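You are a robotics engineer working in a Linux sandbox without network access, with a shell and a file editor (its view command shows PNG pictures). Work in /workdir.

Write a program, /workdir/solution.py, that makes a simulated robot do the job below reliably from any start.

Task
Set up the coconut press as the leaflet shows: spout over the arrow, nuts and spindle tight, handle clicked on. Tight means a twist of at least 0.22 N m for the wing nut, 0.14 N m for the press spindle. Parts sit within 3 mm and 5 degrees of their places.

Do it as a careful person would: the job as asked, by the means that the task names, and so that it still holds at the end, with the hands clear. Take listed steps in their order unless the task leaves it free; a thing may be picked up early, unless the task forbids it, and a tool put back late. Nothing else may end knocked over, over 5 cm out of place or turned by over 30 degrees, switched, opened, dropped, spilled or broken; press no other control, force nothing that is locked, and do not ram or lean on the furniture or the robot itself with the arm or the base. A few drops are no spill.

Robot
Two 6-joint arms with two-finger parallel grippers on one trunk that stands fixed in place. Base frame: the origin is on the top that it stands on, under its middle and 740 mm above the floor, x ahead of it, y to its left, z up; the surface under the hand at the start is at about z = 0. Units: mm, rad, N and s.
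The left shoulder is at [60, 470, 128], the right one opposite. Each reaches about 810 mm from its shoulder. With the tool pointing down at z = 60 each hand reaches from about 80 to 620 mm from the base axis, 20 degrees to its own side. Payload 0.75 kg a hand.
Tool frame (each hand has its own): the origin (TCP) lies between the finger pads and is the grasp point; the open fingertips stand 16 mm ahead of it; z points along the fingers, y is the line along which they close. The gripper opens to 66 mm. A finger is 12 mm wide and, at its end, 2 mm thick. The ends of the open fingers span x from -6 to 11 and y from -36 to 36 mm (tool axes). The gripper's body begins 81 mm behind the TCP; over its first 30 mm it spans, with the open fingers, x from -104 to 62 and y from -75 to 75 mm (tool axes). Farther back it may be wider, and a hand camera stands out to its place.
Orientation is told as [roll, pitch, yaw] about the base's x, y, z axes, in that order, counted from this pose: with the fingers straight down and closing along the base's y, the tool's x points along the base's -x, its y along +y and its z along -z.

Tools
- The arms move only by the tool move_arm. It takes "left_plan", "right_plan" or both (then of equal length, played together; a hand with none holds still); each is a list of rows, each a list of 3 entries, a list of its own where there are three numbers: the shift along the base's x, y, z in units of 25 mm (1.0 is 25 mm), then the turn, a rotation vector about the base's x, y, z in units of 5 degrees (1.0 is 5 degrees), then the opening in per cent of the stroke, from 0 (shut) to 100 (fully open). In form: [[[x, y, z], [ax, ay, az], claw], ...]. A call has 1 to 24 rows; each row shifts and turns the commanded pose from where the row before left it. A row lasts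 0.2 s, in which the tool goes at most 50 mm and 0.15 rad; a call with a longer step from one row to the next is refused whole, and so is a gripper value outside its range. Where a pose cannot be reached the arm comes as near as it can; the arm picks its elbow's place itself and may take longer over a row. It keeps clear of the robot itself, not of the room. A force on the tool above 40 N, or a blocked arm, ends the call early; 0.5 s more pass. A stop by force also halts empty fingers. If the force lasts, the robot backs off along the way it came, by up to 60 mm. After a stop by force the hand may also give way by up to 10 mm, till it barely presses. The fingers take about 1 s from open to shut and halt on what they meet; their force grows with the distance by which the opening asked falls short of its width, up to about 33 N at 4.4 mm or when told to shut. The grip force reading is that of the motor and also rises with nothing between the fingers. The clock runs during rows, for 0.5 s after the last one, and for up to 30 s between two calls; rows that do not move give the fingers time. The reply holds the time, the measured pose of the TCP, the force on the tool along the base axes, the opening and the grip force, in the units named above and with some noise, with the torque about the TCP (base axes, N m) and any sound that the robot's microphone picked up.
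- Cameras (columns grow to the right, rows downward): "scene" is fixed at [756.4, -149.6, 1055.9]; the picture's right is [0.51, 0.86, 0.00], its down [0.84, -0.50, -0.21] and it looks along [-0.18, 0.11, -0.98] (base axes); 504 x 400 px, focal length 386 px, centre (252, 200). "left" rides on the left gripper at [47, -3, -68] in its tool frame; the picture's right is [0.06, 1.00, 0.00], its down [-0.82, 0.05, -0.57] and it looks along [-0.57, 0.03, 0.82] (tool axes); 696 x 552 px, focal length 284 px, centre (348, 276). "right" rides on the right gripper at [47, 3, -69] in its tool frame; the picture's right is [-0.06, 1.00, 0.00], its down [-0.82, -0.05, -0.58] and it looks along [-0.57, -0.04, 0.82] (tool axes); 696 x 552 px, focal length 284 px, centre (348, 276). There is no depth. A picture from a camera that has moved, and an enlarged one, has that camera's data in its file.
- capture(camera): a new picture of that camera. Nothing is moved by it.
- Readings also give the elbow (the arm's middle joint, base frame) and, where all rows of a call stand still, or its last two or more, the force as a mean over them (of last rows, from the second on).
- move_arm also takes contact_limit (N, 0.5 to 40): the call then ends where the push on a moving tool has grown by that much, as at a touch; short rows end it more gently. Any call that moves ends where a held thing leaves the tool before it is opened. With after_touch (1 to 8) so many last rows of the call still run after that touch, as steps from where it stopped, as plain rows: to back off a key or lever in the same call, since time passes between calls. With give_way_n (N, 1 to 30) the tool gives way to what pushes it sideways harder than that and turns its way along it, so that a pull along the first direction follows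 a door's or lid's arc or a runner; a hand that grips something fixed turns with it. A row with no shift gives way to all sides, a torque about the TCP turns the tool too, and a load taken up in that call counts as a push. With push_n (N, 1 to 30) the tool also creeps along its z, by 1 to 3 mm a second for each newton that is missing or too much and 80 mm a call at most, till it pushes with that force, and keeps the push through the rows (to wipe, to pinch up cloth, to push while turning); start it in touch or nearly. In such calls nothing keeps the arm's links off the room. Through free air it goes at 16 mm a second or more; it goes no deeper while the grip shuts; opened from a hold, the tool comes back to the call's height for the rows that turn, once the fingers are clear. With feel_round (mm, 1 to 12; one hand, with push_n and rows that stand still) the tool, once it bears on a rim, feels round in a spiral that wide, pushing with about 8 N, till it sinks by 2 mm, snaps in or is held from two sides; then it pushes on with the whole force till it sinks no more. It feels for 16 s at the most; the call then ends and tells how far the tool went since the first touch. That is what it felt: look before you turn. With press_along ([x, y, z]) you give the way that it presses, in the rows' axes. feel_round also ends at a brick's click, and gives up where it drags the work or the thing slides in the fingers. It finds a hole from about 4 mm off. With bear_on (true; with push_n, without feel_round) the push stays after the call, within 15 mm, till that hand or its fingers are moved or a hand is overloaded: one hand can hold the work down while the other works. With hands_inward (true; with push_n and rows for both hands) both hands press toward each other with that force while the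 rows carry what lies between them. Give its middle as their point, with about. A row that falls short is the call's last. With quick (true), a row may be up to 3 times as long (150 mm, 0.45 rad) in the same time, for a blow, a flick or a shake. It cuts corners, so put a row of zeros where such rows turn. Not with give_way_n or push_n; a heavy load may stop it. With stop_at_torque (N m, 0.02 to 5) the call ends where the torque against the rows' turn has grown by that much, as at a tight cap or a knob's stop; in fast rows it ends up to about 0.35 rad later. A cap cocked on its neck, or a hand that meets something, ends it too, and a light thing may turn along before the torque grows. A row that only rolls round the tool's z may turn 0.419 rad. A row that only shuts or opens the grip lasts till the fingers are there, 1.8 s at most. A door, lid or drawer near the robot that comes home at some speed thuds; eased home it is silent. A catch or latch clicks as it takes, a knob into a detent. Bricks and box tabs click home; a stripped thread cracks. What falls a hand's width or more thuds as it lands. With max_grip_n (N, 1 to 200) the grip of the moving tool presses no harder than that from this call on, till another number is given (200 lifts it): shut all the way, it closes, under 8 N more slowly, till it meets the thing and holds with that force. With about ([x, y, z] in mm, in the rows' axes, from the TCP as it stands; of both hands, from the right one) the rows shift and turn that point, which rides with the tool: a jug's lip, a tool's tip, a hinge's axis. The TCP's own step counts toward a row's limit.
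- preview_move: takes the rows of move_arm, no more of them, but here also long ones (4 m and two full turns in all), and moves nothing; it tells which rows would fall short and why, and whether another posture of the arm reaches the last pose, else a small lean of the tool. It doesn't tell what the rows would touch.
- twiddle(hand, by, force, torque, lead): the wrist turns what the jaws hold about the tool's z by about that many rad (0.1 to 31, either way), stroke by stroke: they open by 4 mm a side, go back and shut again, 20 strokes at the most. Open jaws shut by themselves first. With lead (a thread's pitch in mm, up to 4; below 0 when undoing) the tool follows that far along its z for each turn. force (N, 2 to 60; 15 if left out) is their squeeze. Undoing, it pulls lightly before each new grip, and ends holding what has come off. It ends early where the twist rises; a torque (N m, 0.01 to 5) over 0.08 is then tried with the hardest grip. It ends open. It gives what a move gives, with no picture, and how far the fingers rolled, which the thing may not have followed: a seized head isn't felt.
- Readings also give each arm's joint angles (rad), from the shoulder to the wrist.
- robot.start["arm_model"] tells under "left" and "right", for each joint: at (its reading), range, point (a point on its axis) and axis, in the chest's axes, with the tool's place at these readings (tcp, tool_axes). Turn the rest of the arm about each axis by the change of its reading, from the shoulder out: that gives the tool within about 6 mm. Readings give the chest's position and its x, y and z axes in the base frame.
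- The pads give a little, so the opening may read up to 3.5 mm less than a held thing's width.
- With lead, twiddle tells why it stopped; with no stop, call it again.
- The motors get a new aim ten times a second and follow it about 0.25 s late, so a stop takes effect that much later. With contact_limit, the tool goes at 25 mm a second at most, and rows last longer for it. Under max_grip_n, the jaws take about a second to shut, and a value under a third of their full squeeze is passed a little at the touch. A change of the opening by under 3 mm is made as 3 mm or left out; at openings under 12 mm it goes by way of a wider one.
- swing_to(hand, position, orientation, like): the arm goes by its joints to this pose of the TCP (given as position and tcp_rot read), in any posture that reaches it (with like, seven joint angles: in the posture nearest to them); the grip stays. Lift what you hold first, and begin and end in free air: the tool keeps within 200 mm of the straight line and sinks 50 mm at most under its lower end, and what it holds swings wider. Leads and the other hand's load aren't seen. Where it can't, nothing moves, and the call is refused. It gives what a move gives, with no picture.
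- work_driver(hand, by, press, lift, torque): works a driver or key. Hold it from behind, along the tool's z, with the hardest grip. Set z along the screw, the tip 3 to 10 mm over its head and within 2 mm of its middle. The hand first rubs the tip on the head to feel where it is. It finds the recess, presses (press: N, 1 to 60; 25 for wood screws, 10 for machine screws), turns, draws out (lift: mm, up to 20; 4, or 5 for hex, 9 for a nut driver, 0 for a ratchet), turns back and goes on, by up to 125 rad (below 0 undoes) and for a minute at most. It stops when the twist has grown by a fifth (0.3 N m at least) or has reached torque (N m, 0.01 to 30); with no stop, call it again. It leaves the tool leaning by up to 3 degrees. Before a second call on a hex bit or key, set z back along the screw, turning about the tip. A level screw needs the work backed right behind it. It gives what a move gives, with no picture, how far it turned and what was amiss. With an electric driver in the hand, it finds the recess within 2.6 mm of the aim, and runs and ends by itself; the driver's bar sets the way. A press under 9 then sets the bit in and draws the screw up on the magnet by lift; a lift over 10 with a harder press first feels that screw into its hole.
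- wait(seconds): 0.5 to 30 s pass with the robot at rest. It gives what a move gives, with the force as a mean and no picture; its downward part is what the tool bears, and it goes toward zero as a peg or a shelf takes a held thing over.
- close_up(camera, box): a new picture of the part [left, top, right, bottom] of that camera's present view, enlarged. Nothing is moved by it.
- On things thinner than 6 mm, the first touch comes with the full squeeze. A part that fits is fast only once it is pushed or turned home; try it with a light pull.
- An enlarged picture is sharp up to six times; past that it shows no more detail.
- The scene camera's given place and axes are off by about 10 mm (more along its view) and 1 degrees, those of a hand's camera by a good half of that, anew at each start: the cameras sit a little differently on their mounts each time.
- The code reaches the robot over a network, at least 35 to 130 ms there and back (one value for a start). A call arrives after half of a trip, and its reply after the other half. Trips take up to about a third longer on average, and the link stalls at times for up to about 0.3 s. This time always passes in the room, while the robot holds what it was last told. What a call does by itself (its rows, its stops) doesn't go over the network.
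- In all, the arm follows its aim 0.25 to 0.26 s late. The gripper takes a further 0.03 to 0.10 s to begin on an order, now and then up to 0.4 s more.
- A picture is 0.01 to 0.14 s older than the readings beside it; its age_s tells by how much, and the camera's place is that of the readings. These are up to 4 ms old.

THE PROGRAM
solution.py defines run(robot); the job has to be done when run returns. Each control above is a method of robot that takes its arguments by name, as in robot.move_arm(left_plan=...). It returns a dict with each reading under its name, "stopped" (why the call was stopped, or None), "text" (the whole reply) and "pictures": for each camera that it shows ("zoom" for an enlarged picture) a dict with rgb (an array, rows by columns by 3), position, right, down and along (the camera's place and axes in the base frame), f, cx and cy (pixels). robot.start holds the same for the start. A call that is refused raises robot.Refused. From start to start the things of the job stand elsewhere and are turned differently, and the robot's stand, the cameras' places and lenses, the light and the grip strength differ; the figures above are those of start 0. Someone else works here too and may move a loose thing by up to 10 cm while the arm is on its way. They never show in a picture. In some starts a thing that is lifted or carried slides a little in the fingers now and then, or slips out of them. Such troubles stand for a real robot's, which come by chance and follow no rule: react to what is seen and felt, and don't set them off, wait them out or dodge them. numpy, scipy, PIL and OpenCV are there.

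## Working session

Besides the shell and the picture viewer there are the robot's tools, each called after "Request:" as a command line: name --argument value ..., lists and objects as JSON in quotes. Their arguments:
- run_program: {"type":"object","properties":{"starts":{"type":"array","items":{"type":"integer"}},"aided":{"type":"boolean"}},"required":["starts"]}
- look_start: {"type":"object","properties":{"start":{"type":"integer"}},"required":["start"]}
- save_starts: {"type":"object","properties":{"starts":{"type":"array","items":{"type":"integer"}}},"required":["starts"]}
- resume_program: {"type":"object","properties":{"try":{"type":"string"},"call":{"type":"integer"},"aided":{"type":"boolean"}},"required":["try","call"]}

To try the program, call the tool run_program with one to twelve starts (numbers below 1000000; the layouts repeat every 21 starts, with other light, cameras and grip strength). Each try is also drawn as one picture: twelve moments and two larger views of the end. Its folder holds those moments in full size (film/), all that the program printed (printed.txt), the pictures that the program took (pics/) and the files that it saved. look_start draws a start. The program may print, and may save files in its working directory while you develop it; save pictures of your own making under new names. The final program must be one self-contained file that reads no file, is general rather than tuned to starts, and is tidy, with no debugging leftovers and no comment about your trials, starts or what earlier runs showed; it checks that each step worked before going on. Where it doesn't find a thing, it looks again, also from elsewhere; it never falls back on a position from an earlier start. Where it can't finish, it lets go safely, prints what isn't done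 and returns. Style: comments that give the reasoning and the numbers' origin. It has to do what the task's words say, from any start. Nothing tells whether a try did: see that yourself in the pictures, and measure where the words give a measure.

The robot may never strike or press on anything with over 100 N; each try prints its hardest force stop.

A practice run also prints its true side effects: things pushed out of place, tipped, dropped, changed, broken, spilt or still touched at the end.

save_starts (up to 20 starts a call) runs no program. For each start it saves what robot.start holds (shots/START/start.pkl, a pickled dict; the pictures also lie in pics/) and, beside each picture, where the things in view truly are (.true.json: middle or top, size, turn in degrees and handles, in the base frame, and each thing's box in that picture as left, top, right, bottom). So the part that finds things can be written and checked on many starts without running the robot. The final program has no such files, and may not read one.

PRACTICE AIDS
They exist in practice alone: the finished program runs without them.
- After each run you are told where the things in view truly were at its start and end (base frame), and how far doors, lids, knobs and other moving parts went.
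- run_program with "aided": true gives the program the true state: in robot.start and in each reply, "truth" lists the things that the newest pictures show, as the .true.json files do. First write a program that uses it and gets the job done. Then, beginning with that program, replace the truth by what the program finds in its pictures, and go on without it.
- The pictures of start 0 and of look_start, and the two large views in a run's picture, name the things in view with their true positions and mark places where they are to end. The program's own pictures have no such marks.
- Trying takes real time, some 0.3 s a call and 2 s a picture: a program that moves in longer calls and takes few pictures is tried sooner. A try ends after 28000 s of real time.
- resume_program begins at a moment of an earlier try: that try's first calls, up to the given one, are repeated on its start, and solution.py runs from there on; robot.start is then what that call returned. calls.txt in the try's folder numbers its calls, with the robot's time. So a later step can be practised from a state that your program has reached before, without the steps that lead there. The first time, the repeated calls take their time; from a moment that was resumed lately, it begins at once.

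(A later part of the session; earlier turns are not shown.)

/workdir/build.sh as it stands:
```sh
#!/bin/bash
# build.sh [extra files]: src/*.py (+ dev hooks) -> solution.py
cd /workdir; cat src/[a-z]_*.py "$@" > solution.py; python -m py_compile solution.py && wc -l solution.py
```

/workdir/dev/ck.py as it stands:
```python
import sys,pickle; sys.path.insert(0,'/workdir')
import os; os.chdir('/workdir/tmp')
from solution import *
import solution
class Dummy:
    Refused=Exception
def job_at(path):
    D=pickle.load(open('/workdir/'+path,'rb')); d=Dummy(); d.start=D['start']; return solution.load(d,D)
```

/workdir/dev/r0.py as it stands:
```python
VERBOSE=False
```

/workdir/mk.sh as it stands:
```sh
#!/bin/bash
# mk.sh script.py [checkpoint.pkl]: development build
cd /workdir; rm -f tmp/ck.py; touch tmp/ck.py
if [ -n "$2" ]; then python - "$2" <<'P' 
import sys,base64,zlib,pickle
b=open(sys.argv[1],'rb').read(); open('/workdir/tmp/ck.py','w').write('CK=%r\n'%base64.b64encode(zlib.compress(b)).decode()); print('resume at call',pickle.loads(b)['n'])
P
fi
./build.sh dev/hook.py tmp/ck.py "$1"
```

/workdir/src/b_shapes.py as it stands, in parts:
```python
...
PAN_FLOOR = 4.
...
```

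```bash
cd /workdir; cat src/f_bench.py; sed -n 218,300p src/b_shapes.py
```

```text
# ---------------------------------------------------------------- looking

class Bench:
    """The arms, the cameras and the things on the table."""

    def __init__(self, robot):
        self.robot, self.known = robot, Filter()
        self.left, self.right = self.arms = [Arm(robot, side, self.known) for side in ('left', 'right')]
        picture = Picture(robot.start['pictures']['scene'])
        self.scene = Camera(self.known, 'scene', None, picture.read, spread(.8, .8, 8., 14.), picture)
        half, quarter = np.pi, np.pi / 2
        self.things = [Thing(self.known, *kind) for kind in (
            ('base', base_shape(), half), ('leaflet', leaflet_shape(), 2 * half),
            ('board', slab_shape(BOARD_TOP), half), ('rack', slab_shape(RACK_TOP), half),
            ('pan', pan_shape(), 2 * half), ('basket', basket_shape(), 0, quarter), ('plate', plate_shape(), 0),
            ('bundle', bundle_shape(), 0, quarter), ('beam', beam_shape(), half), ('handle', handle_shape(), half),
            ('spindle', spindle_shape(), quarter, 81 * DEG), *[('wing nut', nut_shape(), half, quarter)] * 2)]
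        (self.base, self.leaflet, self.board, self.rack, self.pan, self.basket, self.plate, self.bundle,
         self.beam, self.handle, self.spindle, *self.nuts) = self.things

    def shoot(self, camera, points=None, margin=0.):
        """A new picture; enlarged to just show these points of the room and a margin in mm."""
        if points is None:
            data = self.robot.capture(camera=camera.name)['pictures'][camera.name]
        else:
            wide, C = camera.wide, apply(inv(camera.pose()), points)
            uv, pad = wide.project(C), margin * wide.f / np.maximum(C[:, 2:], 30)
            lo, hi = np.clip([(uv - pad).min(0), (uv + pad).max(0)], 0, wide.size)
            half = wide.size / 2 * np.clip(((hi - lo) / wide.size).max(), 1 / 6, 1)
            middle = np.clip((lo + hi) / 2, half, wide.size - half)
            box = np.round(np.r_[middle - half, middle + half]).astype(int).tolist()
            data = self.robot.close_up(camera=camera.name, box=box)['pictures']['zoom']
        picture = Picture(data)
        for arm in self.arms:
            if camera is arm.camera:  # the joints may have crept since the last move
                arm.take_pose(picture.read @ inv(camera.nominal))
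        return picture

    def matcher(self, camera, picture, thing):
        """A matcher that leaves out what the arms and the other things hide."""
        view = inv(camera.pose())
        screens = [(other.shape, view @ other.pose(), 0.) for other in self.things if other.found and other is not thing]
        for arm in self.arms:
            if camera is arm.camera:
                screens.append((finger_shape(round(arm.gap, 1)), view @ arm.pose(), -.7))
            else:
                screens += [(shape, view @ T, -4.) for shape, T in arm.solids()]
        return Matcher(picture, thing.shape, screens)

    def accept(self, camera, body, seen, information):
        # However many pixels agree, a shape is no truer than about 0.2 mm and 0.2 degrees; the bundle is lumpy.
        floor = spread(1., 1., .6, .6) if body is self.bundle else spread(.2, .2, .2, .2)
        self.known.update(body, camera, seen, np.linalg.solve(np.eye(6) + information @ floor, information))

    def observe(self, camera, picture, thing, least=.35, moved=None):
        """Looks for the thing where it is expected, and learns from it. True if it is there.

        moved: the covariance of a mishap that may have befallen it, tried where the fit is poor.
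        """
        matcher, expected = self.matcher(camera, picture, thing), inv(camera.pose()) @ thing.pose()
        # A search that is too narrow ends on the wrong edges, so it covers more than the doubt.
        doubt = 3 * self.known.doubt(thing, camera)
        found = matcher.find(expected, doubt)
        if moved is not None and found[0] < .65:
            wider = matcher.find(expected, doubt + moved)
            if wider[0] > max(found[0] + .06, least):
                found = wider
                thing.loosen(moved)
        if found[0] >= least:
            self.accept(camera, thing, *found[1:])
        return found[0] >= least

    def observe_turn(self, camera, picture, thing):
        """Tries every turn about its axis, since most edges of a pan, a nut or the spindle fit at any."""
        if thing in (self.pan, self.spindle, *self.nuts):
            matcher, seen = self.matcher(camera, picture, thing), inv(camera.pose()) @ thing.pose()
            turns = np.arange(0, thing.period, (2 if thing is self.pan else 5) * DEG)
            matches = [matcher.match(seen @ spin(2, turn)) for turn in turns]
            # A sum of what exceeds chance, for a mean would favour the turns that hide the spout.
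            scores = [(match - .15).sum() / (len(matches[0]) + 10) for match in matches]
            if max(scores) > scores[0] + .015:
                thing.move(spin(2, turns[np.argmax(scores)]))
                thing.loosen(spread(0, 3., 0, 0))
                self.observe(camera, picture, thing)

    def observe_fingers(self, arm, picture):
        """The fingers in their own camera's picture tell where that camera sits on the hand."""
        matcher = Matcher(picture, finger_edges(arm.gap))
        share, seen, information = matcher.find(inv(arm.camera.place), self.known.doubt(arm.tool, arm.camera))
        if share > .6:
            self.accept(arm.camera, arm.tool, seen, information)
        return share > .6

    def resting(self, thing, x, y, yaw, tilt=0.):
        """The pose of a thing that stands or lies at this place, and the doubt that goes with it."""
        T, z, doubt = shift(x, y) @ spin(2, yaw) @ spin(0, tilt), 0., spread(.05, 10., 30., .1)
        if thing in (self.base, self.leaflet, self.board, self.rack):
            return T, doubt
        radius = np.abs(thing.shape.skin[:, 0]).max()
        for slab, top in ((self.board, BOARD_TOP), (self.rack, RACK_TOP), (self.base, BASE_TOP)):
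            outside = (np.abs(apply(inv(slab.pose()), (x, y, 0))) - slab.shape.bounds[1])[:2].max()
            if slab.found and outside < -6:
                z = top
            elif slab.found and outside < radius and slab is self.board:  # it may stand aslant on the edge
                z, doubt = .7 * top, spread(8., 10., 30., 2.5)
        if tilt:
            z -= apply(T, thing.shape.skin)[:, 2].min()
        elif thing.at_seat((x, y)):  # let fall, it may have stuck on the way in
            short = min(thing.seat.mouth / 2, 10)
            z, doubt = thing.seat.pose()[2, 3] + short, spread(4., 10., 30., short)
        elif thing is self.spindle and z == RACK_TOP:
            z -= SPINDLE_SUNK
        return shift(z=z) @ T, doubt

    def candidates(self, camera, picture, thing, area, turns):
        """The likeliest poses of the thing within the area (x0, x1, y0, y1), of the turns (yaw, tilt).

        Gives for each the share, pose and information of its fit, and the resting pose with its doubt.
        """
        matcher, view = self.matcher(camera, picture, thing), inv(camera.pose())
        distance = norm(apply(view, (np.mean(area[:2]), np.mean(area[2:]), 0)))
        stride, pixel = min(70., distance / 8), distance / picture.f
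        cell = int(np.clip(thing.shape.radius / 25 / pixel, 2, 6))
        bare, slid = Matcher(picture, thing.shape), []
        for x in np.arange(area[0] + stride / 2, area[1] + stride / 2, stride):
            for y in np.arange(area[2] + stride / 2, area[3] + stride / 2, stride):
                for turn in turns:
                    W = self.resting(thing, x, y, *turn)[0]
                    match, T = bare.slide(view @ W, in_axes(W, spread(0, 0, 30., 0)), .7 * stride / pixel, cell)
                    slid.append((match, *(camera.pose() @ T)[:2, 3], *turn))
        found, tried = [], []
        for _, x, y, yaw, tilt in sorted(slid, reverse=True):
            W, doubt = self.resting(thing, x, y, yaw, tilt)
            if any(norm((W - V)[:2, 3]) < 8 and norm((W - V)[:3, :3]) < .42 for V in tried) or self.occupied(thing, W):
                continue
            tried.append(W)
            rolled = spread(2., 15., .5, .5) if tilt else 0
            near = in_axes(W, spread(.7, 0, 0, 5.) + np.minimum(doubt, spread(8., 4., 4., 10.))) + rolled
            found.append((*matcher.find(view @ W, near), W, in_axes(W, doubt) + rolled))
            if len(tried) == 6:
                break
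        return found

    def occupied(self, thing, T):
        """Whether another part is known to be where this one would be."""
        if thing in (self.leaflet, self.board, self.rack) or thing.at_seat(T[:3, 3]):
            return False
        others = [t for t in self.things if t.found and t not in (thing, self.leaflet, self.board, self.rack)]
        return any(t.shape.distance(apply(inv(t.pose()) @ T, thing.shape.skin)).min() < -1.2
                   or norm(t.pose()[:3, 3] - T[:3, 3]) < 15 for t in others)

    def search(self, thing, views, yaw=(0., np.pi), least=.4, fallen=False):
        """Finds a thing that is turned by yaw[0] +- yaw[1] in one of the views (camera, picture, area)."""
        span = min(2 * yaw[1], thing.period)
        n = 1 + int(span * np.clip(thing.shape.radius / 10, 3, 12))
        kinds = [[(yaw[0] + span * ((k + .5) / n - .5), 0.) for k in range(n)]]
        if fallen and thing.fallen:
            kinds.append([(a * DEG, thing.fallen) for a in range(0, 360, 10)])
        thing.found = False
        found = [(*f, camera, picture) for camera, picture, area in views for turns in kinds
                 for f in self.candidates(camera, picture, thing, area, turns) if f[0] >= least]
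        if found:
            _, seen, information, W, doubt, camera, picture = max(found, key=lambda f: f[0])
            thing.put(None, W, doubt)
            self.accept(camera, thing, seen, information)
            self.observe_turn(camera, picture, thing)
            thing.found = True
        return thing.found
    s = Shape()
    s.cylinder(6.9, 0, 33.4, top=False, foot=False)
    s.cylinder(8, 33.4, 56, top=False)
    s.cylinder(15.75, 56, 73, top=False)
    s.ring(15.75, 74, fillet=1.)
    s.block((-5, -5, 74), (5, 5, 85.5))
    s.rectangle(5, 5, 74)
    s.rectangle(3.4, 3.4, 88)
    s.box((-3.4, -3.4, 80), (3.4, 3.4, 88))
    return s


def handle_shape():
    s = Shape()
    s.block((-13, -12, 0), (13, 12, 16))
    s.rectangle(5.5, 5.5, 16)
    s.block((13.3, -7.8, 0), (60, 7.8, 15.4), 3.)
    s.block((-60, -7.8, 0), (-13.3, 7.8, 15.4), 3.)
    return s


def slab_shape(height):
    """The board and the rack."""
    s = Shape()
    s.block((-130, -150, 0), (130, 150, height))
    return s


def leaflet_shape():
    """An A3 sheet that leans back and faces -y; the origin is the middle of its lower edge.

    White on a pale table shows poorly, so the printed grid and the dark panel count as edges.
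    """
    s = Shape()
    lean = spin(0, -28 * DEG)
    s.box((-210, 0, 0), (210, 3, 297), lean)
    frames = [(-210, 210, 0, 297), (-201, 201, 8, 268), (106, 196, 35, 97)]
    paths = [[(x0, z0), (x1, z0), (x1, z1), (x0, z1), (x0, z0)] for x0, x1, z0, z1 in frames]
    for path in paths + [[(-201, 139), (201, 139)]] + [[(x, 8), (x, 268)] for x in (-100, 0, 100)]:
        s.path(*apply(lean, [(x, 0, z) for x, z in path]))
    return s


def finger_edges(gap):
    """Those edges of the fingers that the hand's own camera sees, in the tool frame."""
    s = Shape()
    y = gap / 2 - .3
    for side in (1, -1):
        s.path(*np.array([(-18.5, y + 4.7, -34), (-1, y, 16), (8.8, y, 16), (8.8, y + 1.6, 16),
                          (13.9, y + 11.2, -8)]) * (1, side, 1))
    return s


@functools.cache
def finger_shape(gap):
    s = Shape()
    y = gap / 2 - .3
    for side in (1, -1):
        tip = [(x, y + out, 16) for x in (-1, 8.8) for out in (0, 1.6)]
        root = [(-25.5, y + 6.6, -54), (31, y + 6.6, -54), (-16, y + 29.7, -54), (23.6, y + 29.7, -54)]
        s.hull(np.array(tip + root) * (1, side, 1))
        s.hull(np.array([(x, y + out, z) for x in (-22, 26) for out in (8, 32) for z in (-28, -74)]) * (1, side, 1))
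    return s


HAND = Shape()  # in the tool frame: the rail, the bracket behind it, the camera and the wrist
HAND.box((-32, -75, -102), (28, 75, -74))
HAND.box((-112, -26, -140), (-32, 26, -92))
HAND.box((28, -12, -100), (62, 12, -62))
HAND.tube(38, -215, -102)
LINK = Shape()  # the upper arm or the forearm
LINK.tube(36, -20, 320)


def apart(a, A, b, B, far=40.):
    """The distance, up to far, between the shapes a and b at the poses A and B."""
    (low_a, high_a), (low_b, high_b) = a.bounds, b.bounds
    middles = apply(A, low_a + high_a) + A[:3, 3] - apply(B, low_b + high_b) - B[:3, 3]
    if norm(middles) > norm(high_a - low_a) + norm(high_b - low_b) + 2 * far:
        return far
    least = far
    for shape, T, other in ((a, inv(A) @ B, b), (b, inv(B) @ A, a)):
        P = apply(T, other.skin)
```

```bash
cd /workdir; ./mk.sh dev/r0.py
cat > summ.sh <<'E'
#!/bin/bash
# short digest of a round
for d in runs/$1_*; do echo "=== $d"; grep -E "ALL DONE|Mishap|Trouble|Error|SEATED (plate|basket)|centred|tighten|heard|STOPPED.*force|OUT OF|== 9|find " $d/printed.txt | sed -E 's/tilt [0-9.]+ yaw 0.0 //; s/ +/ /g; s/(tighten drag [0-9.-]+:).*( [^ ]+ [^ ]+ [^ ]+ ->)/\1 ..\2/' | cut -c1-150; done
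E
chmod +x summ.sh
```

```text
2205 solution.py
```

Request:
run_program --starts '[22,25,27,28,29,30,32,34]' --aided true

```text
start 22: the program ran to its end; ended at 1192 s after 838 calls; force stops 0; side effects: none; picture: runs/043_start22/film.png
truly, at the start (base frame, mm): coconut press base middle [530.0, 59.0, 80.0], turned 88.0 degrees; drip pan middle [599.0, -180.0, 23.0], turned 90.0 degrees; pierced basket middle [399.0, -335.0, 45.0], turned -38.0 degrees; grated coconut bundle middle [646.0, -292.0, 38.0], turned 78.0 degrees; pressing plate middle [527.0, -306.0, 28.0], turned 15.0 degrees; cross beam middle [656.0, 329.0, 41.0], turned 92.0 degrees; wing nut middle [578.0, 262.0, 40.0], turned 92.0 degrees; wing nut middle [576.0, 336.0, 40.0], turned 92.0 degrees; press spindle middle [493.0, 404.0, 49.0], turned 92.0 degrees; red press handle middle [477.0, 293.0, 37.0], turned 92.0 degrees; coconut press leaflet middle [178.0, 41.0, 133.0], turned 88.0 degrees; press parts board middle [530.0, -235.0, 5.0], turned 90.0 degrees; press parts rack middle [555.0, 346.0, 15.0], turned 92.0 degrees
truly, at the end (base frame, mm): coconut press base middle [349.0, 27.0, 80.0], turned 88.0 degrees; drip pan middle [364.0, 26.0, 31.0], turned 87.0 degrees; pierced basket middle [350.0, 27.0, 57.0], turned 66.0 degrees; pressing plate middle [350.0, 27.0, 95.0], turned 67.0 degrees; cross beam middle [349.0, 28.0, 145.0], turned 88.0 degrees; wing nut middle [352.0, 99.0, 162.0], turned 27.0 degrees; wing nut middle [347.0, -45.0, 162.0], turned 17.0 degrees; press spindle middle [349.0, 28.0, 158.0], turned 31.0 degrees; red press handle middle [349.0, 28.0, 196.0], turned 122.0 degrees; press parts rack middle [555.0, 346.0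, 15.0], turned 92.0 degrees; press parts board middle [530.0, -235.0, 5.0], turned 90.0 degrees

start 25: the program ran to its end; ended at 1223 s after 847 calls; force stops 0; side effects: none; picture: runs/043_start25/film.png
truly, at the start (base frame, mm): coconut press base middle [534.0, 72.0, 80.0], turned 87.0 degrees; drip pan middle [618.0, -213.0, 23.0], turned 85.0 degrees; pierced basket middle [444.0, -345.0, 45.0], turned 11.0 degrees; grated coconut bundle middle [464.0, -194.0, 38.0], turned 85.0 degrees; pressing plate middle [562.0, -313.0, 28.0], turned -23.0 degrees; cross beam middle [659.0, 327.0, 41.0], turned 88.0 degrees; wing nut middle [576.0, 265.0, 40.0], turned 88.0 degrees; wing nut middle [579.0, 340.0, 40.0], turned 88.0 degrees; press spindle middle [502.0, 413.0, 49.0], turned 88.0 degrees; red press handle middle [478.0, 304.0, 37.0], turned 88.0 degrees; coconut press leaflet middle [190.0, 70.0, 133.0], turned 83.0 degrees; press parts rack middle [559.0, 351.0, 15.0], turned 88.0 degrees; press parts board middle [544.0, -262.0, 5.0], turned 85.0 degrees
truly, at the end (base frame, mm): coconut press base middle [358.0, 28.0, 80.0], turned 84.0 degrees; drip pan middle [373.0, 27.0, 31.0], turned 83.0 degrees; pierced basket middle [358.0, 28.0, 57.0], turned 114.0 degrees; pressing plate middle [358.0, 28.0, 95.0], turned 30.0 degrees; cross beam middle [358.0, 28.0, 145.0], turned 83.0 degrees; wing nut middle [350.0, -44.0, 162.0], turned 25.0 degrees; wing nut middle [365.0, 99.0, 162.0], turned 12.0 degrees; press spindle middle [358.0, 28.0, 158.0], turned 41.0 degrees; red press handle middle [358.0, 28.0, 196.0], turned 131.0 degrees; press parts rack middle [559.0, 351.0, 15.0], turned 88.0 degrees; press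 parts board middle [544.0, -262.0, 5.0], turned 85.0 degrees

start 27: the program ran to its end; ended at 1309 s after 912 calls; force stops 0; side effects: none; picture: runs/043_start27/film.png
truly, at the start (base frame, mm): coconut press base middle [509.0, 63.0, 80.0], turned 87.0 degrees; drip pan middle [613.0, -209.0, 23.0], turned 16.0 degrees; pierced basket middle [399.0, -360.0, 42.0], turned -67.0 degrees; grated coconut bundle middle [445.0, -175.0, 38.0], turned 90.0 degrees; pressing plate middle [612.0, -352.0, 28.0], turned 146.0 degrees; cross beam middle [659.0, 319.0, 41.0], turned 90.0 degrees; wing nut middle [579.0, 254.0, 40.0], turned 90.0 degrees; wing nut middle [579.0, 329.0, 40.0], turned 90.0 degrees; press spindle middle [498.0, 398.0, 49.0], turned 90.0 degrees; red press handle middle [479.0, 288.0, 37.0], turned 90.0 degrees; coconut press leaflet middle [192.0, 21.0, 133.0], turned 89.0 degrees; press parts board middle [530.0, -235.0, 5.0], turned 90.0 degrees
truly, at the end (base frame, mm): coconut press base middle [366.0, 26.0, 80.0], turned 89.0 degrees; drip pan middle [380.0, 26.0, 31.0], turned 89.0 degrees; pierced basket middle [365.0, 27.0, 57.0], turned 38.0 degrees; pressing plate middle [365.0, 26.0, 95.0], turned -170.0 degrees; cross beam middle [366.0, 26.0, 145.0], turned 89.0 degrees; wing nut middle [364.0, -46.0, 162.0], turned 15.0 degrees; wing nut middle [367.0, 98.0, 162.0], turned 21.0 degrees; press spindle middle [366.0, 26.0, 158.0], turned 19.0 degrees; red press handle middle [366.0, 26.0, 196.0], turned 109.0 degrees; press parts rack middle [559.0, 339.0, 15.0], turned 90.0 degrees; press parts board middle [530.0, -235.0, 5.0], turned 90.0 degrees

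start 28: the program ran to its end; ended at 1167 s after 788 calls; force stops 0; side effects: none; picture: runs/043_start28/film.png
truly, at the start (base frame, mm): coconut press base middle [535.0, 72.0, 80.0], turned 89.0 degrees; drip pan middle [628.0, -186.0, 23.0], turned 34.0 degrees; pierced basket middle [479.0, -275.0, 45.0], turned -79.0 degrees; grated coconut bundle middle [454.0, -183.0, 38.0], turned 90.0 degrees; pressing plate middle [588.0, -340.0, 28.0], turned 140.0 degrees; cross beam middle [636.0, 310.0, 41.0], turned 89.0 degrees; wing nut middle [555.0, 247.0, 40.0], turned 89.0 degrees; wing nut middle [557.0, 322.0, 40.0], turned 89.0 degrees; press spindle middle [478.0, 394.0, 49.0], turned 89.0 degrees; red press handle middle [456.0, 285.0, 37.0], turned 89.0 degrees; coconut press leaflet middle [182.0, 39.0, 133.0], turned 96.0 degrees; press parts board middle [540.0, -243.0, 5.0], turned 90.0 degrees
truly, at the end (base frame, mm): coconut press base middle [354.0, 30.0, 80.0], turned 98.0 degrees; drip pan middle [368.0, 32.0, 31.0], turned 98.0 degrees; pierced basket middle [354.0, 30.0, 57.0], turned 3.0 degrees; pressing plate middle [354.0, 30.0, 95.0], turned 117.0 degrees; cross beam middle [354.0, 31.0, 145.0], turned 97.0 degrees; wing nut middle [344.0, 101.0, 162.0], turned 23.0 degrees; wing nut middle [363.0, -41.0, 162.0], turned -38.0 degrees; press spindle middle [354.0, 31.0, 158.0], turned 37.0 degrees; red press handle middle [354.0, 31.0, 196.0], turned 127.0 degrees; press parts rack middle [537.0, 333.0, 15.0], turned 89.0 degrees; press parts board middle [540.0, -243.0, 5.0], turned 90.0 degrees

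start 29: the program ran to its end; ended at 1120 s after 778 calls; force stops 0; side effects: none; picture: runs/043_start29/film.png
truly, at the start (base frame, mm): coconut press base middle [500.0, 50.0, 80.0], turned 90.0 degrees; drip pan middle [649.0, -197.0, 23.0], turned 74.0 degrees; pierced basket middle [417.0, -351.0, 45.0], turned 168.0 degrees; grated coconut bundle middle [633.0, -21.0, 28.0], turned 126.0 degrees; pressing plate middle [579.0, -349.0, 28.0], turned -84.0 degrees; cross beam middle [641.0, 335.0, 41.0], turned 99.0 degrees; wing nut middle [572.0, 259.0, 40.0], turned 99.0 degrees; wing nut middle [560.0, 333.0, 40.0], turned 99.0 degrees; press spindle middle [470.0, 390.0, 49.0], turned 99.0 degrees; red press handle middle [467.0, 278.0, 37.0], turned 99.0 degrees; coconut press leaflet middle [173.0, 88.0, 133.0], turned 87.0 degrees; press parts board middle [532.0, -239.0, 5.0], turned 91.0 degrees; press parts rack middle [539.0, 340.0, 15.0], turned 99.0 degrees
truly, at the end (base frame, mm): coconut press base middle [341.0, 26.0, 80.0], turned 87.0 degrees; drip pan middle [355.0, 26.0, 31.0], turned 87.0 degrees; pierced basket middle [341.0, 27.0, 57.0], turned -88.0 degrees; grated coconut bundle middle [341.0, 27.0, 50.0], turned 91.0 degrees; pressing plate middle [341.0, 27.0, 95.0], turned -42.0 degrees; cross beam middle [341.0, 27.0, 145.0], turned 87.0 degrees; wing nut middle [338.0, -45.0, 162.0], turned 1.0 degrees; wing nut middle [345.0, 98.0, 162.0], turned 29.0 degrees; press spindle middle [341.0, 27.0, 158.0], turned 31.0 degrees; red press handle middle [341.0, 27.0, 196.0], turned 121.0 degrees; press parts rack middle [539.0, 340.0, 15.0], turned 99.0 degrees; press parts board middle [532.0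, -239.0, 5.0], turned 91.0 degrees

start 30: the program ran to its end; ended at 1294 s after 866 calls; force stops 0; side effects: none; picture: runs/043_start30/film.png
truly, at the start (base frame, mm): coconut press base middle [506.0, 76.0, 80.0], turned 88.0 degrees; drip pan middle [653.0, -348.0, 23.0], turned 16.0 degrees; pierced basket middle [518.0, -332.0, 45.0], turned -175.0 degrees; grated coconut bundle middle [563.0, -150.0, 38.0], turned 39.0 degrees; pressing plate middle [368.0, -304.0, 24.0], turned -102.0 degrees; cross beam middle [646.0, 321.0, 41.0], turned 93.0 degrees; wing nut middle [570.0, 251.0, 40.0], turned 93.0 degrees; wing nut middle [566.0, 326.0, 40.0], turned 93.0 degrees; press spindle middle [482.0, 392.0, 49.0], turned 93.0 degrees; red press handle middle [468.0, 281.0, 37.0], turned 93.0 degrees; coconut press leaflet middle [186.0, 83.0, 133.0], turned 91.0 degrees; press parts rack middle [545.0, 335.0, 15.0], turned 93.0 degrees; press parts board middle [537.0, -251.0, 5.0], turned 88.0 degrees
truly, at the end (base frame, mm): coconut press base middle [356.0, 34.0, 80.0], turned 93.0 degrees; drip pan middle [370.0, 35.0, 31.0], turned 93.0 degrees; pierced basket middle [357.0, 34.0, 57.0], turned 140.0 degrees; grated coconut bundle middle [358.0, 32.0, 50.0], turned 75.0 degrees; pressing plate middle [357.0, 34.0, 95.0], turned -57.0 degrees; cross beam middle [356.0, 35.0, 145.0], turned 93.0 degrees; wing nut middle [360.0, -38.0, 162.0], turned 20.0 degrees; wing nut middle [353.0, 106.0, 162.0], turned 20.0 degrees; press spindle middle [356.0, 35.0, 158.0], turned 33.0 degrees; red press handle middle [356.0, 35.0, 196.0], turned 123.0 degrees; press parts rack middle [545.0, 336.0, 15.0], turned 93.0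 degrees; press parts board middle [537.0, -251.0, 5.0], turned 88.0 degrees

start 32: the program ran to its end; ended at 1302 s after 915 calls; force stops 0; side effects: none; picture: runs/043_start32/film.png
truly, at the start (base frame, mm): coconut press base middle [505.0, 75.0, 80.0], turned 92.0 degrees; drip pan middle [591.0, -173.0, 23.0], turned -99.0 degrees; pierced basket middle [409.0, -368.0, 43.0], turned -63.0 degrees; grated coconut bundle middle [640.0, 36.0, 28.0], turned 32.0 degrees; pressing plate middle [597.0, -340.0, 28.0], turned -153.0 degrees; cross beam middle [640.0, 310.0, 41.0], turned 88.0 degrees; wing nut middle [558.0, 248.0, 40.0], turned 88.0 degrees; wing nut middle [561.0, 323.0, 40.0], turned 88.0 degrees; press spindle middle [484.0, 396.0, 49.0], turned 88.0 degrees; red press handle middle [459.0, 287.0, 37.0], turned 88.0 degrees; coconut press leaflet middle [193.0, 74.0, 133.0], turned 89.0 degrees; press parts board middle [530.0, -235.0, 5.0], turned 90.0 degrees
truly, at the end (base frame, mm): coconut press base middle [361.0, 26.0, 80.0], turned 89.0 degrees; drip pan middle [375.0, 25.0, 31.0], turned 89.0 degrees; pierced basket middle [360.0, 25.0, 57.0], turned 132.0 degrees; grated coconut bundle middle [361.0, 26.0, 50.0], turned -44.0 degrees; pressing plate middle [361.0, 25.0, 95.0], turned -107.0 degrees; cross beam middle [361.0, 27.0, 145.0], turned 89.0 degrees; wing nut middle [362.0, 98.0, 162.0], turned 30.0 degrees; wing nut middle [359.0, -46.0, 162.0], turned -20.0 degrees; press spindle middle [361.0, 27.0, 158.0], turned 28.0 degrees; red press handle middle [361.0, 27.0, 196.0], turned 116.0 degrees; press parts rack middle [541.0, 334.0, 15.0], turned 88.0 degrees; press parts board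 middle [530.0, -235.0, 5.0], turned 90.0 degrees

start 34: the program ran to its end; ended at 1236 s after 840 calls; force stops 0; side effects: none; picture: runs/043_start34/film.png
truly, at the start (base frame, mm): coconut press base middle [511.0, 76.0, 80.0], turned 93.0 degrees; drip pan middle [635.0, -149.0, 23.0], turned -87.0 degrees; pierced basket middle [367.0, -299.0, 41.0], turned 63.0 degrees; grated coconut bundle middle [462.0, -194.0, 38.0], turned 88.0 degrees; pressing plate middle [569.0, -347.0, 28.0], turned -14.0 degrees; cross beam middle [659.0, 330.0, 41.0], turned 88.0 degrees; wing nut middle [577.0, 267.0, 40.0], turned 88.0 degrees; wing nut middle [580.0, 342.0, 40.0], turned 88.0 degrees; press spindle middle [502.0, 414.0, 49.0], turned 88.0 degrees; red press handle middle [479.0, 305.0, 37.0], turned 88.0 degrees; coconut press leaflet middle [182.0, 47.0, 133.0], turned 94.0 degrees; press parts board middle [545.0, -257.0, 5.0], turned 88.0 degrees
truly, at the end (base frame, mm): coconut press base middle [357.0, 35.0, 80.0], turned 92.0 degrees; drip pan middle [372.0, 36.0, 31.0], turned 92.0 degrees; pierced basket middle [357.0, 34.0, 57.0], turned 170.0 degrees; pressing plate middle [357.0, 35.0, 95.0], turned 30.0 degrees; cross beam middle [357.0, 36.0, 145.0], turned 92.0 degrees; wing nut middle [355.0, 107.0, 162.0], turned 19.0 degrees; wing nut middle [360.0, -37.0, 162.0], turned 19.0 degrees; press spindle middle [357.0, 36.0, 158.0], turned 35.0 degrees; red press handle middle [357.0, 36.0, 196.0], turned 125.0 degrees; press parts rack middle [560.0, 353.0, 15.0], turned 88.0 degrees; press parts board middle [545.0, -257.0, 5.0], turned 88.0 degrees
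```

```bash
cd /workdir; ./summ.sh 043
```

```text
=== runs/043_start22
 [164] SEATED basket off 0.6 h -0.5 xy [-0.6 -0. ] TRUE rel [ 1. -1. 57.] yaw -22.0 tilt 0
 centred off 0.6 h 0.0 xy [-0.5 0.4] TRUE rel [ 1. 1. 50.] yaw 32.0 tilt 0
Mishap: the plate is not where it was.
[252] find plate
 [290] SEATED plate off 0.6 h -0.3 xy [ 0.2 -0. ] TRUE rel [ 1. 1. 95.] yaw -21.0 tilt 0
 [458] tighten drag 0.10: .. 0.39/24.4 0.40/25.2 0.46/25.2 -> True lean 0
 [589] tighten drag 0.10: .. 0.08/24.1 0.09/24.4 0.45/24.9 -> True lean 0
 [781] tighten drag 0.08: .. 0.31/9.6 0.34/9.6 0.34/9.6 -> True lean 1
 [828] heard: snap
== 9handle done at call 830, sim 1181s real 1704s
ALL DONE
=== runs/043_start25
 [187] SEATED basket off 0.6 h -0.0 xy [ 0.5 -0.2] TRUE rel [ 0. 0. 57.] yaw 29.0 tilt 0
 centred off 1.6 h -0.1 xy [ 1.4 -0.7] TRUE rel [ 1. 1. 50.] yaw 52.0 tilt 0
 [309] SEATED plate off 0.3 h -0.2 xy [-1. 0.2] TRUE rel [ 0. 0. 95.] yaw -54.0 tilt 0
 [315] SEATED plate off 0.2 h -0.4 xy [-0. -0.1] TRUE rel [ 0. 0. 95.] yaw -54.0 tilt 0
 [465] tighten drag 0.09: .. 0.36/24.8 0.41/25.1 0.48/25.4 -> True lean 1
 [603] tighten drag 0.06: .. 0.31/24.4 0.39/24.8 0.42/24.8 -> True lean 0
 [763] tighten drag 0.07: .. 0.31/9.6 0.27/9.6 0.40/9.6 -> True lean 2
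 [820] heard: snap
== 9handle done at call 822, sim 1196s real 1774s
Mishap: the wing nut is not where it was put.
Mishap: the wing nut is not where it was put.
Mishap: the wing nut has left its place.
Mishap: the wing nut has left its place.
Mishap: the wing nut is not where it was put.
 if upto>=9: job.persist(job.check); print('ALL DONE')
 raise Trouble(last)
<run_path>.Trouble: the wing nut is not where it was put
=== runs/043_start27
 [182] SEATED basket off 0.2 h -0.0 xy [-0.4 0. ] TRUE rel [ 0. 0. 57.] yaw -52.0 tilt 0
 centred off 1.0 h 0.1 xy [-1. -0.1] TRUE rel [ 0. 0. 50.] yaw -16.0 tilt 0
 [310] SEATED plate off 1.0 h -0.2 xy [-0.9 -0.6] TRUE rel [-1. 0. 95.] yaw -259.0 tilt 0
 [470] tighten drag 0.08: .. 0.38/24.9 0.26/25.3 0.27/25.5 -> True lean 0
 [601] tighten drag 0.08: .. 0.31/24.7 0.38/24.7 0.45/24.7 -> True lean 1
Mishap: the left arm was stopped in row 8 (left hand): the held thing left the tool; the commanded pose is now the measured one.
[638] find spindle
 [819] tighten drag 0.07: .. 0.27/9.5 0.27/9.5 0.37/9.5 -> True lean 3
Mishap: the left arm was stopped in row 6 (left hand): the held thing left the tool; the commanded pose is now the measured one.
[851] find handle
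 [902] heard: snap
== 9handle done at call 904, sim 1297s real 1901s
ALL DONE
=== runs/043_start28
 [156] SEATED basket off 0.9 h 0.1 xy [-0.4 -0.7] TRUE rel [ 1. 0. 57.] yaw -95.0 tilt 0
 centred off 1.1 h -0.1 xy [ 0.3 -1. ] TRUE rel [ 1. 1. 50.] yaw -19.0 tilt 0
 [280] SEATED plate off 0.8 h 0.5 xy [-0.7 -0.5] TRUE rel [ 0. 0. 95.] yaw 19.0 tilt 0
 [445] tighten drag 0.08: .. 0.06/24.4 0.05/24.6 1.54/22.3 -> True lean 0
 [565] tighten drag 0.08: .. 0.39/24.9 0.42/25.2 0.47/25.2 -> True lean 1
 [717] tighten drag 0.07: .. 0.31/9.6 0.31/9.6 0.44/9.6 -> True lean 0
 [779] heard: snap
== 9handle done at call 781, sim 1157s real 1714s
ALL DONE
=== runs/043_start29
 [167] SEATED basket off 1.7 h -0.6 xy [-1.7 0.1] TRUE rel [ 0. -1. 57.] yaw -175.0 tilt 0
 centred off 0.7 h 0.1 xy [-0.3 0.7] TRUE rel [ 0. 1. 50.] yaw 4.0 tilt 0
 [255] SEATED plate off 0.0 h 0.5 xy [0. 0.] TRUE rel [ 0. 1. 95.] yaw -129.0 tilt 0
 [419] tighten drag 0.08: .. 0.28/25.0 0.41/25.0 0.43/25.0 -> True lean 1
 [533] tighten drag 0.09: .. 0.35/24.6 0.39/24.6 0.51/24.6 -> True lean 1
 [697] tighten drag 0.10: .. 0.34/9.6 0.31/9.6 0.47/9.6 -> True lean 0
 [768] heard: snap
== 9handle done at call 770, sim 1109s real 1654s
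ALL DONE
=== runs/043_start30
 [166] SEATED basket off 0.4 h -0.6 xy [-0.4 -0. ] TRUE rel [ 1. 0. 57.] yaw 48.0 tilt 0
 centred off 1.4 h -0.0 xy [-1.4 -0.1] TRUE rel [ 2. -1. 50.] yaw -18.0 tilt 0
 [276] SEATED plate off 0.7 h -0.2 xy [ 0.2 -0.7] TRUE rel [ 1. 1. 95.] yaw -150.0 tilt 0
Mishap: the beam is not where it was.
[289] find beam
 [517] tighten drag 0.08: .. 0.29/24.8 0.36/25.1 0.45/25.1 -> True lean 0
 [632] tighten drag 0.08: .. 0.13/24.2 0.12/24.2 0.49/24.4 -> True lean 0
 [800] tighten drag 0.07: .. 0.28/9.4 0.30/9.4 0.45/9.4 -> True lean 0
 [856] heard: snap
== 9handle done at call 858, sim 1282s real 1800s
ALL DONE
=== runs/043_start32
 [211] SEATED basket off 0.4 h 0.0 xy [ 0.2 -0.1] TRUE rel [ 0. 0. 57.] yaw 43.0 tilt 0
 centred off 1.1 h -0.0 xy [0.7 0.9] TRUE rel [-1. 0. 50.] yaw -134.0 tilt 0
 [353] SEATED plate off 0.7 h 0.1 xy [-0.1 -0.9] TRUE rel [ 0. -1. 95.] yaw -196.0 tilt 0
 [524] tighten drag 0.07: .. 0.11/24.6 0.13/24.2 0.43/24.2 -> True lean 0
 [645] tighten drag 0.06: .. 0.00/24.2 0.10/24.6 0.41/24.9 -> True lean 1
 [818] tighten drag 0.08: .. 0.30/9.5 0.29/9.5 0.36/9.5 -> True lean 2
Mishap: the handle is not where it was.
[847] find handle
 [905] heard: snap
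== 9handle done at call 907, sim 1291s real 1867s
ALL DONE
=== runs/043_start34
 [196] SEATED basket off 0.1 h -0.0 xy [-0.1 0.1] TRUE rel [ 0. 0. 57.] yaw 78.0 tilt 0
 centred off 1.4 h 0.0 xy [-1. -1.] TRUE rel [ 2. 0. 50.] yaw 59.0 tilt 0
 [298] SEATED plate off 0.2 h 0.2 xy [ 0.3 -0.2] TRUE rel [ 0. 0. 95.] yaw -62.0 tilt 0
 [485] tighten drag 0.10: .. 0.43/24.6 0.40/25.0 0.52/25.0 -> True lean 1
 [601] tighten drag 0.08: .. 0.15/24.3 0.36/24.6 0.48/24.6 -> True lean 0
 [771] tighten drag 0.07: .. 0.30/9.6 0.29/9.6 0.45/9.6 -> True lean 1
 [831] heard: snap
== 9handle done at call 833, sim 1227s real 1775s
ALL DONE
```

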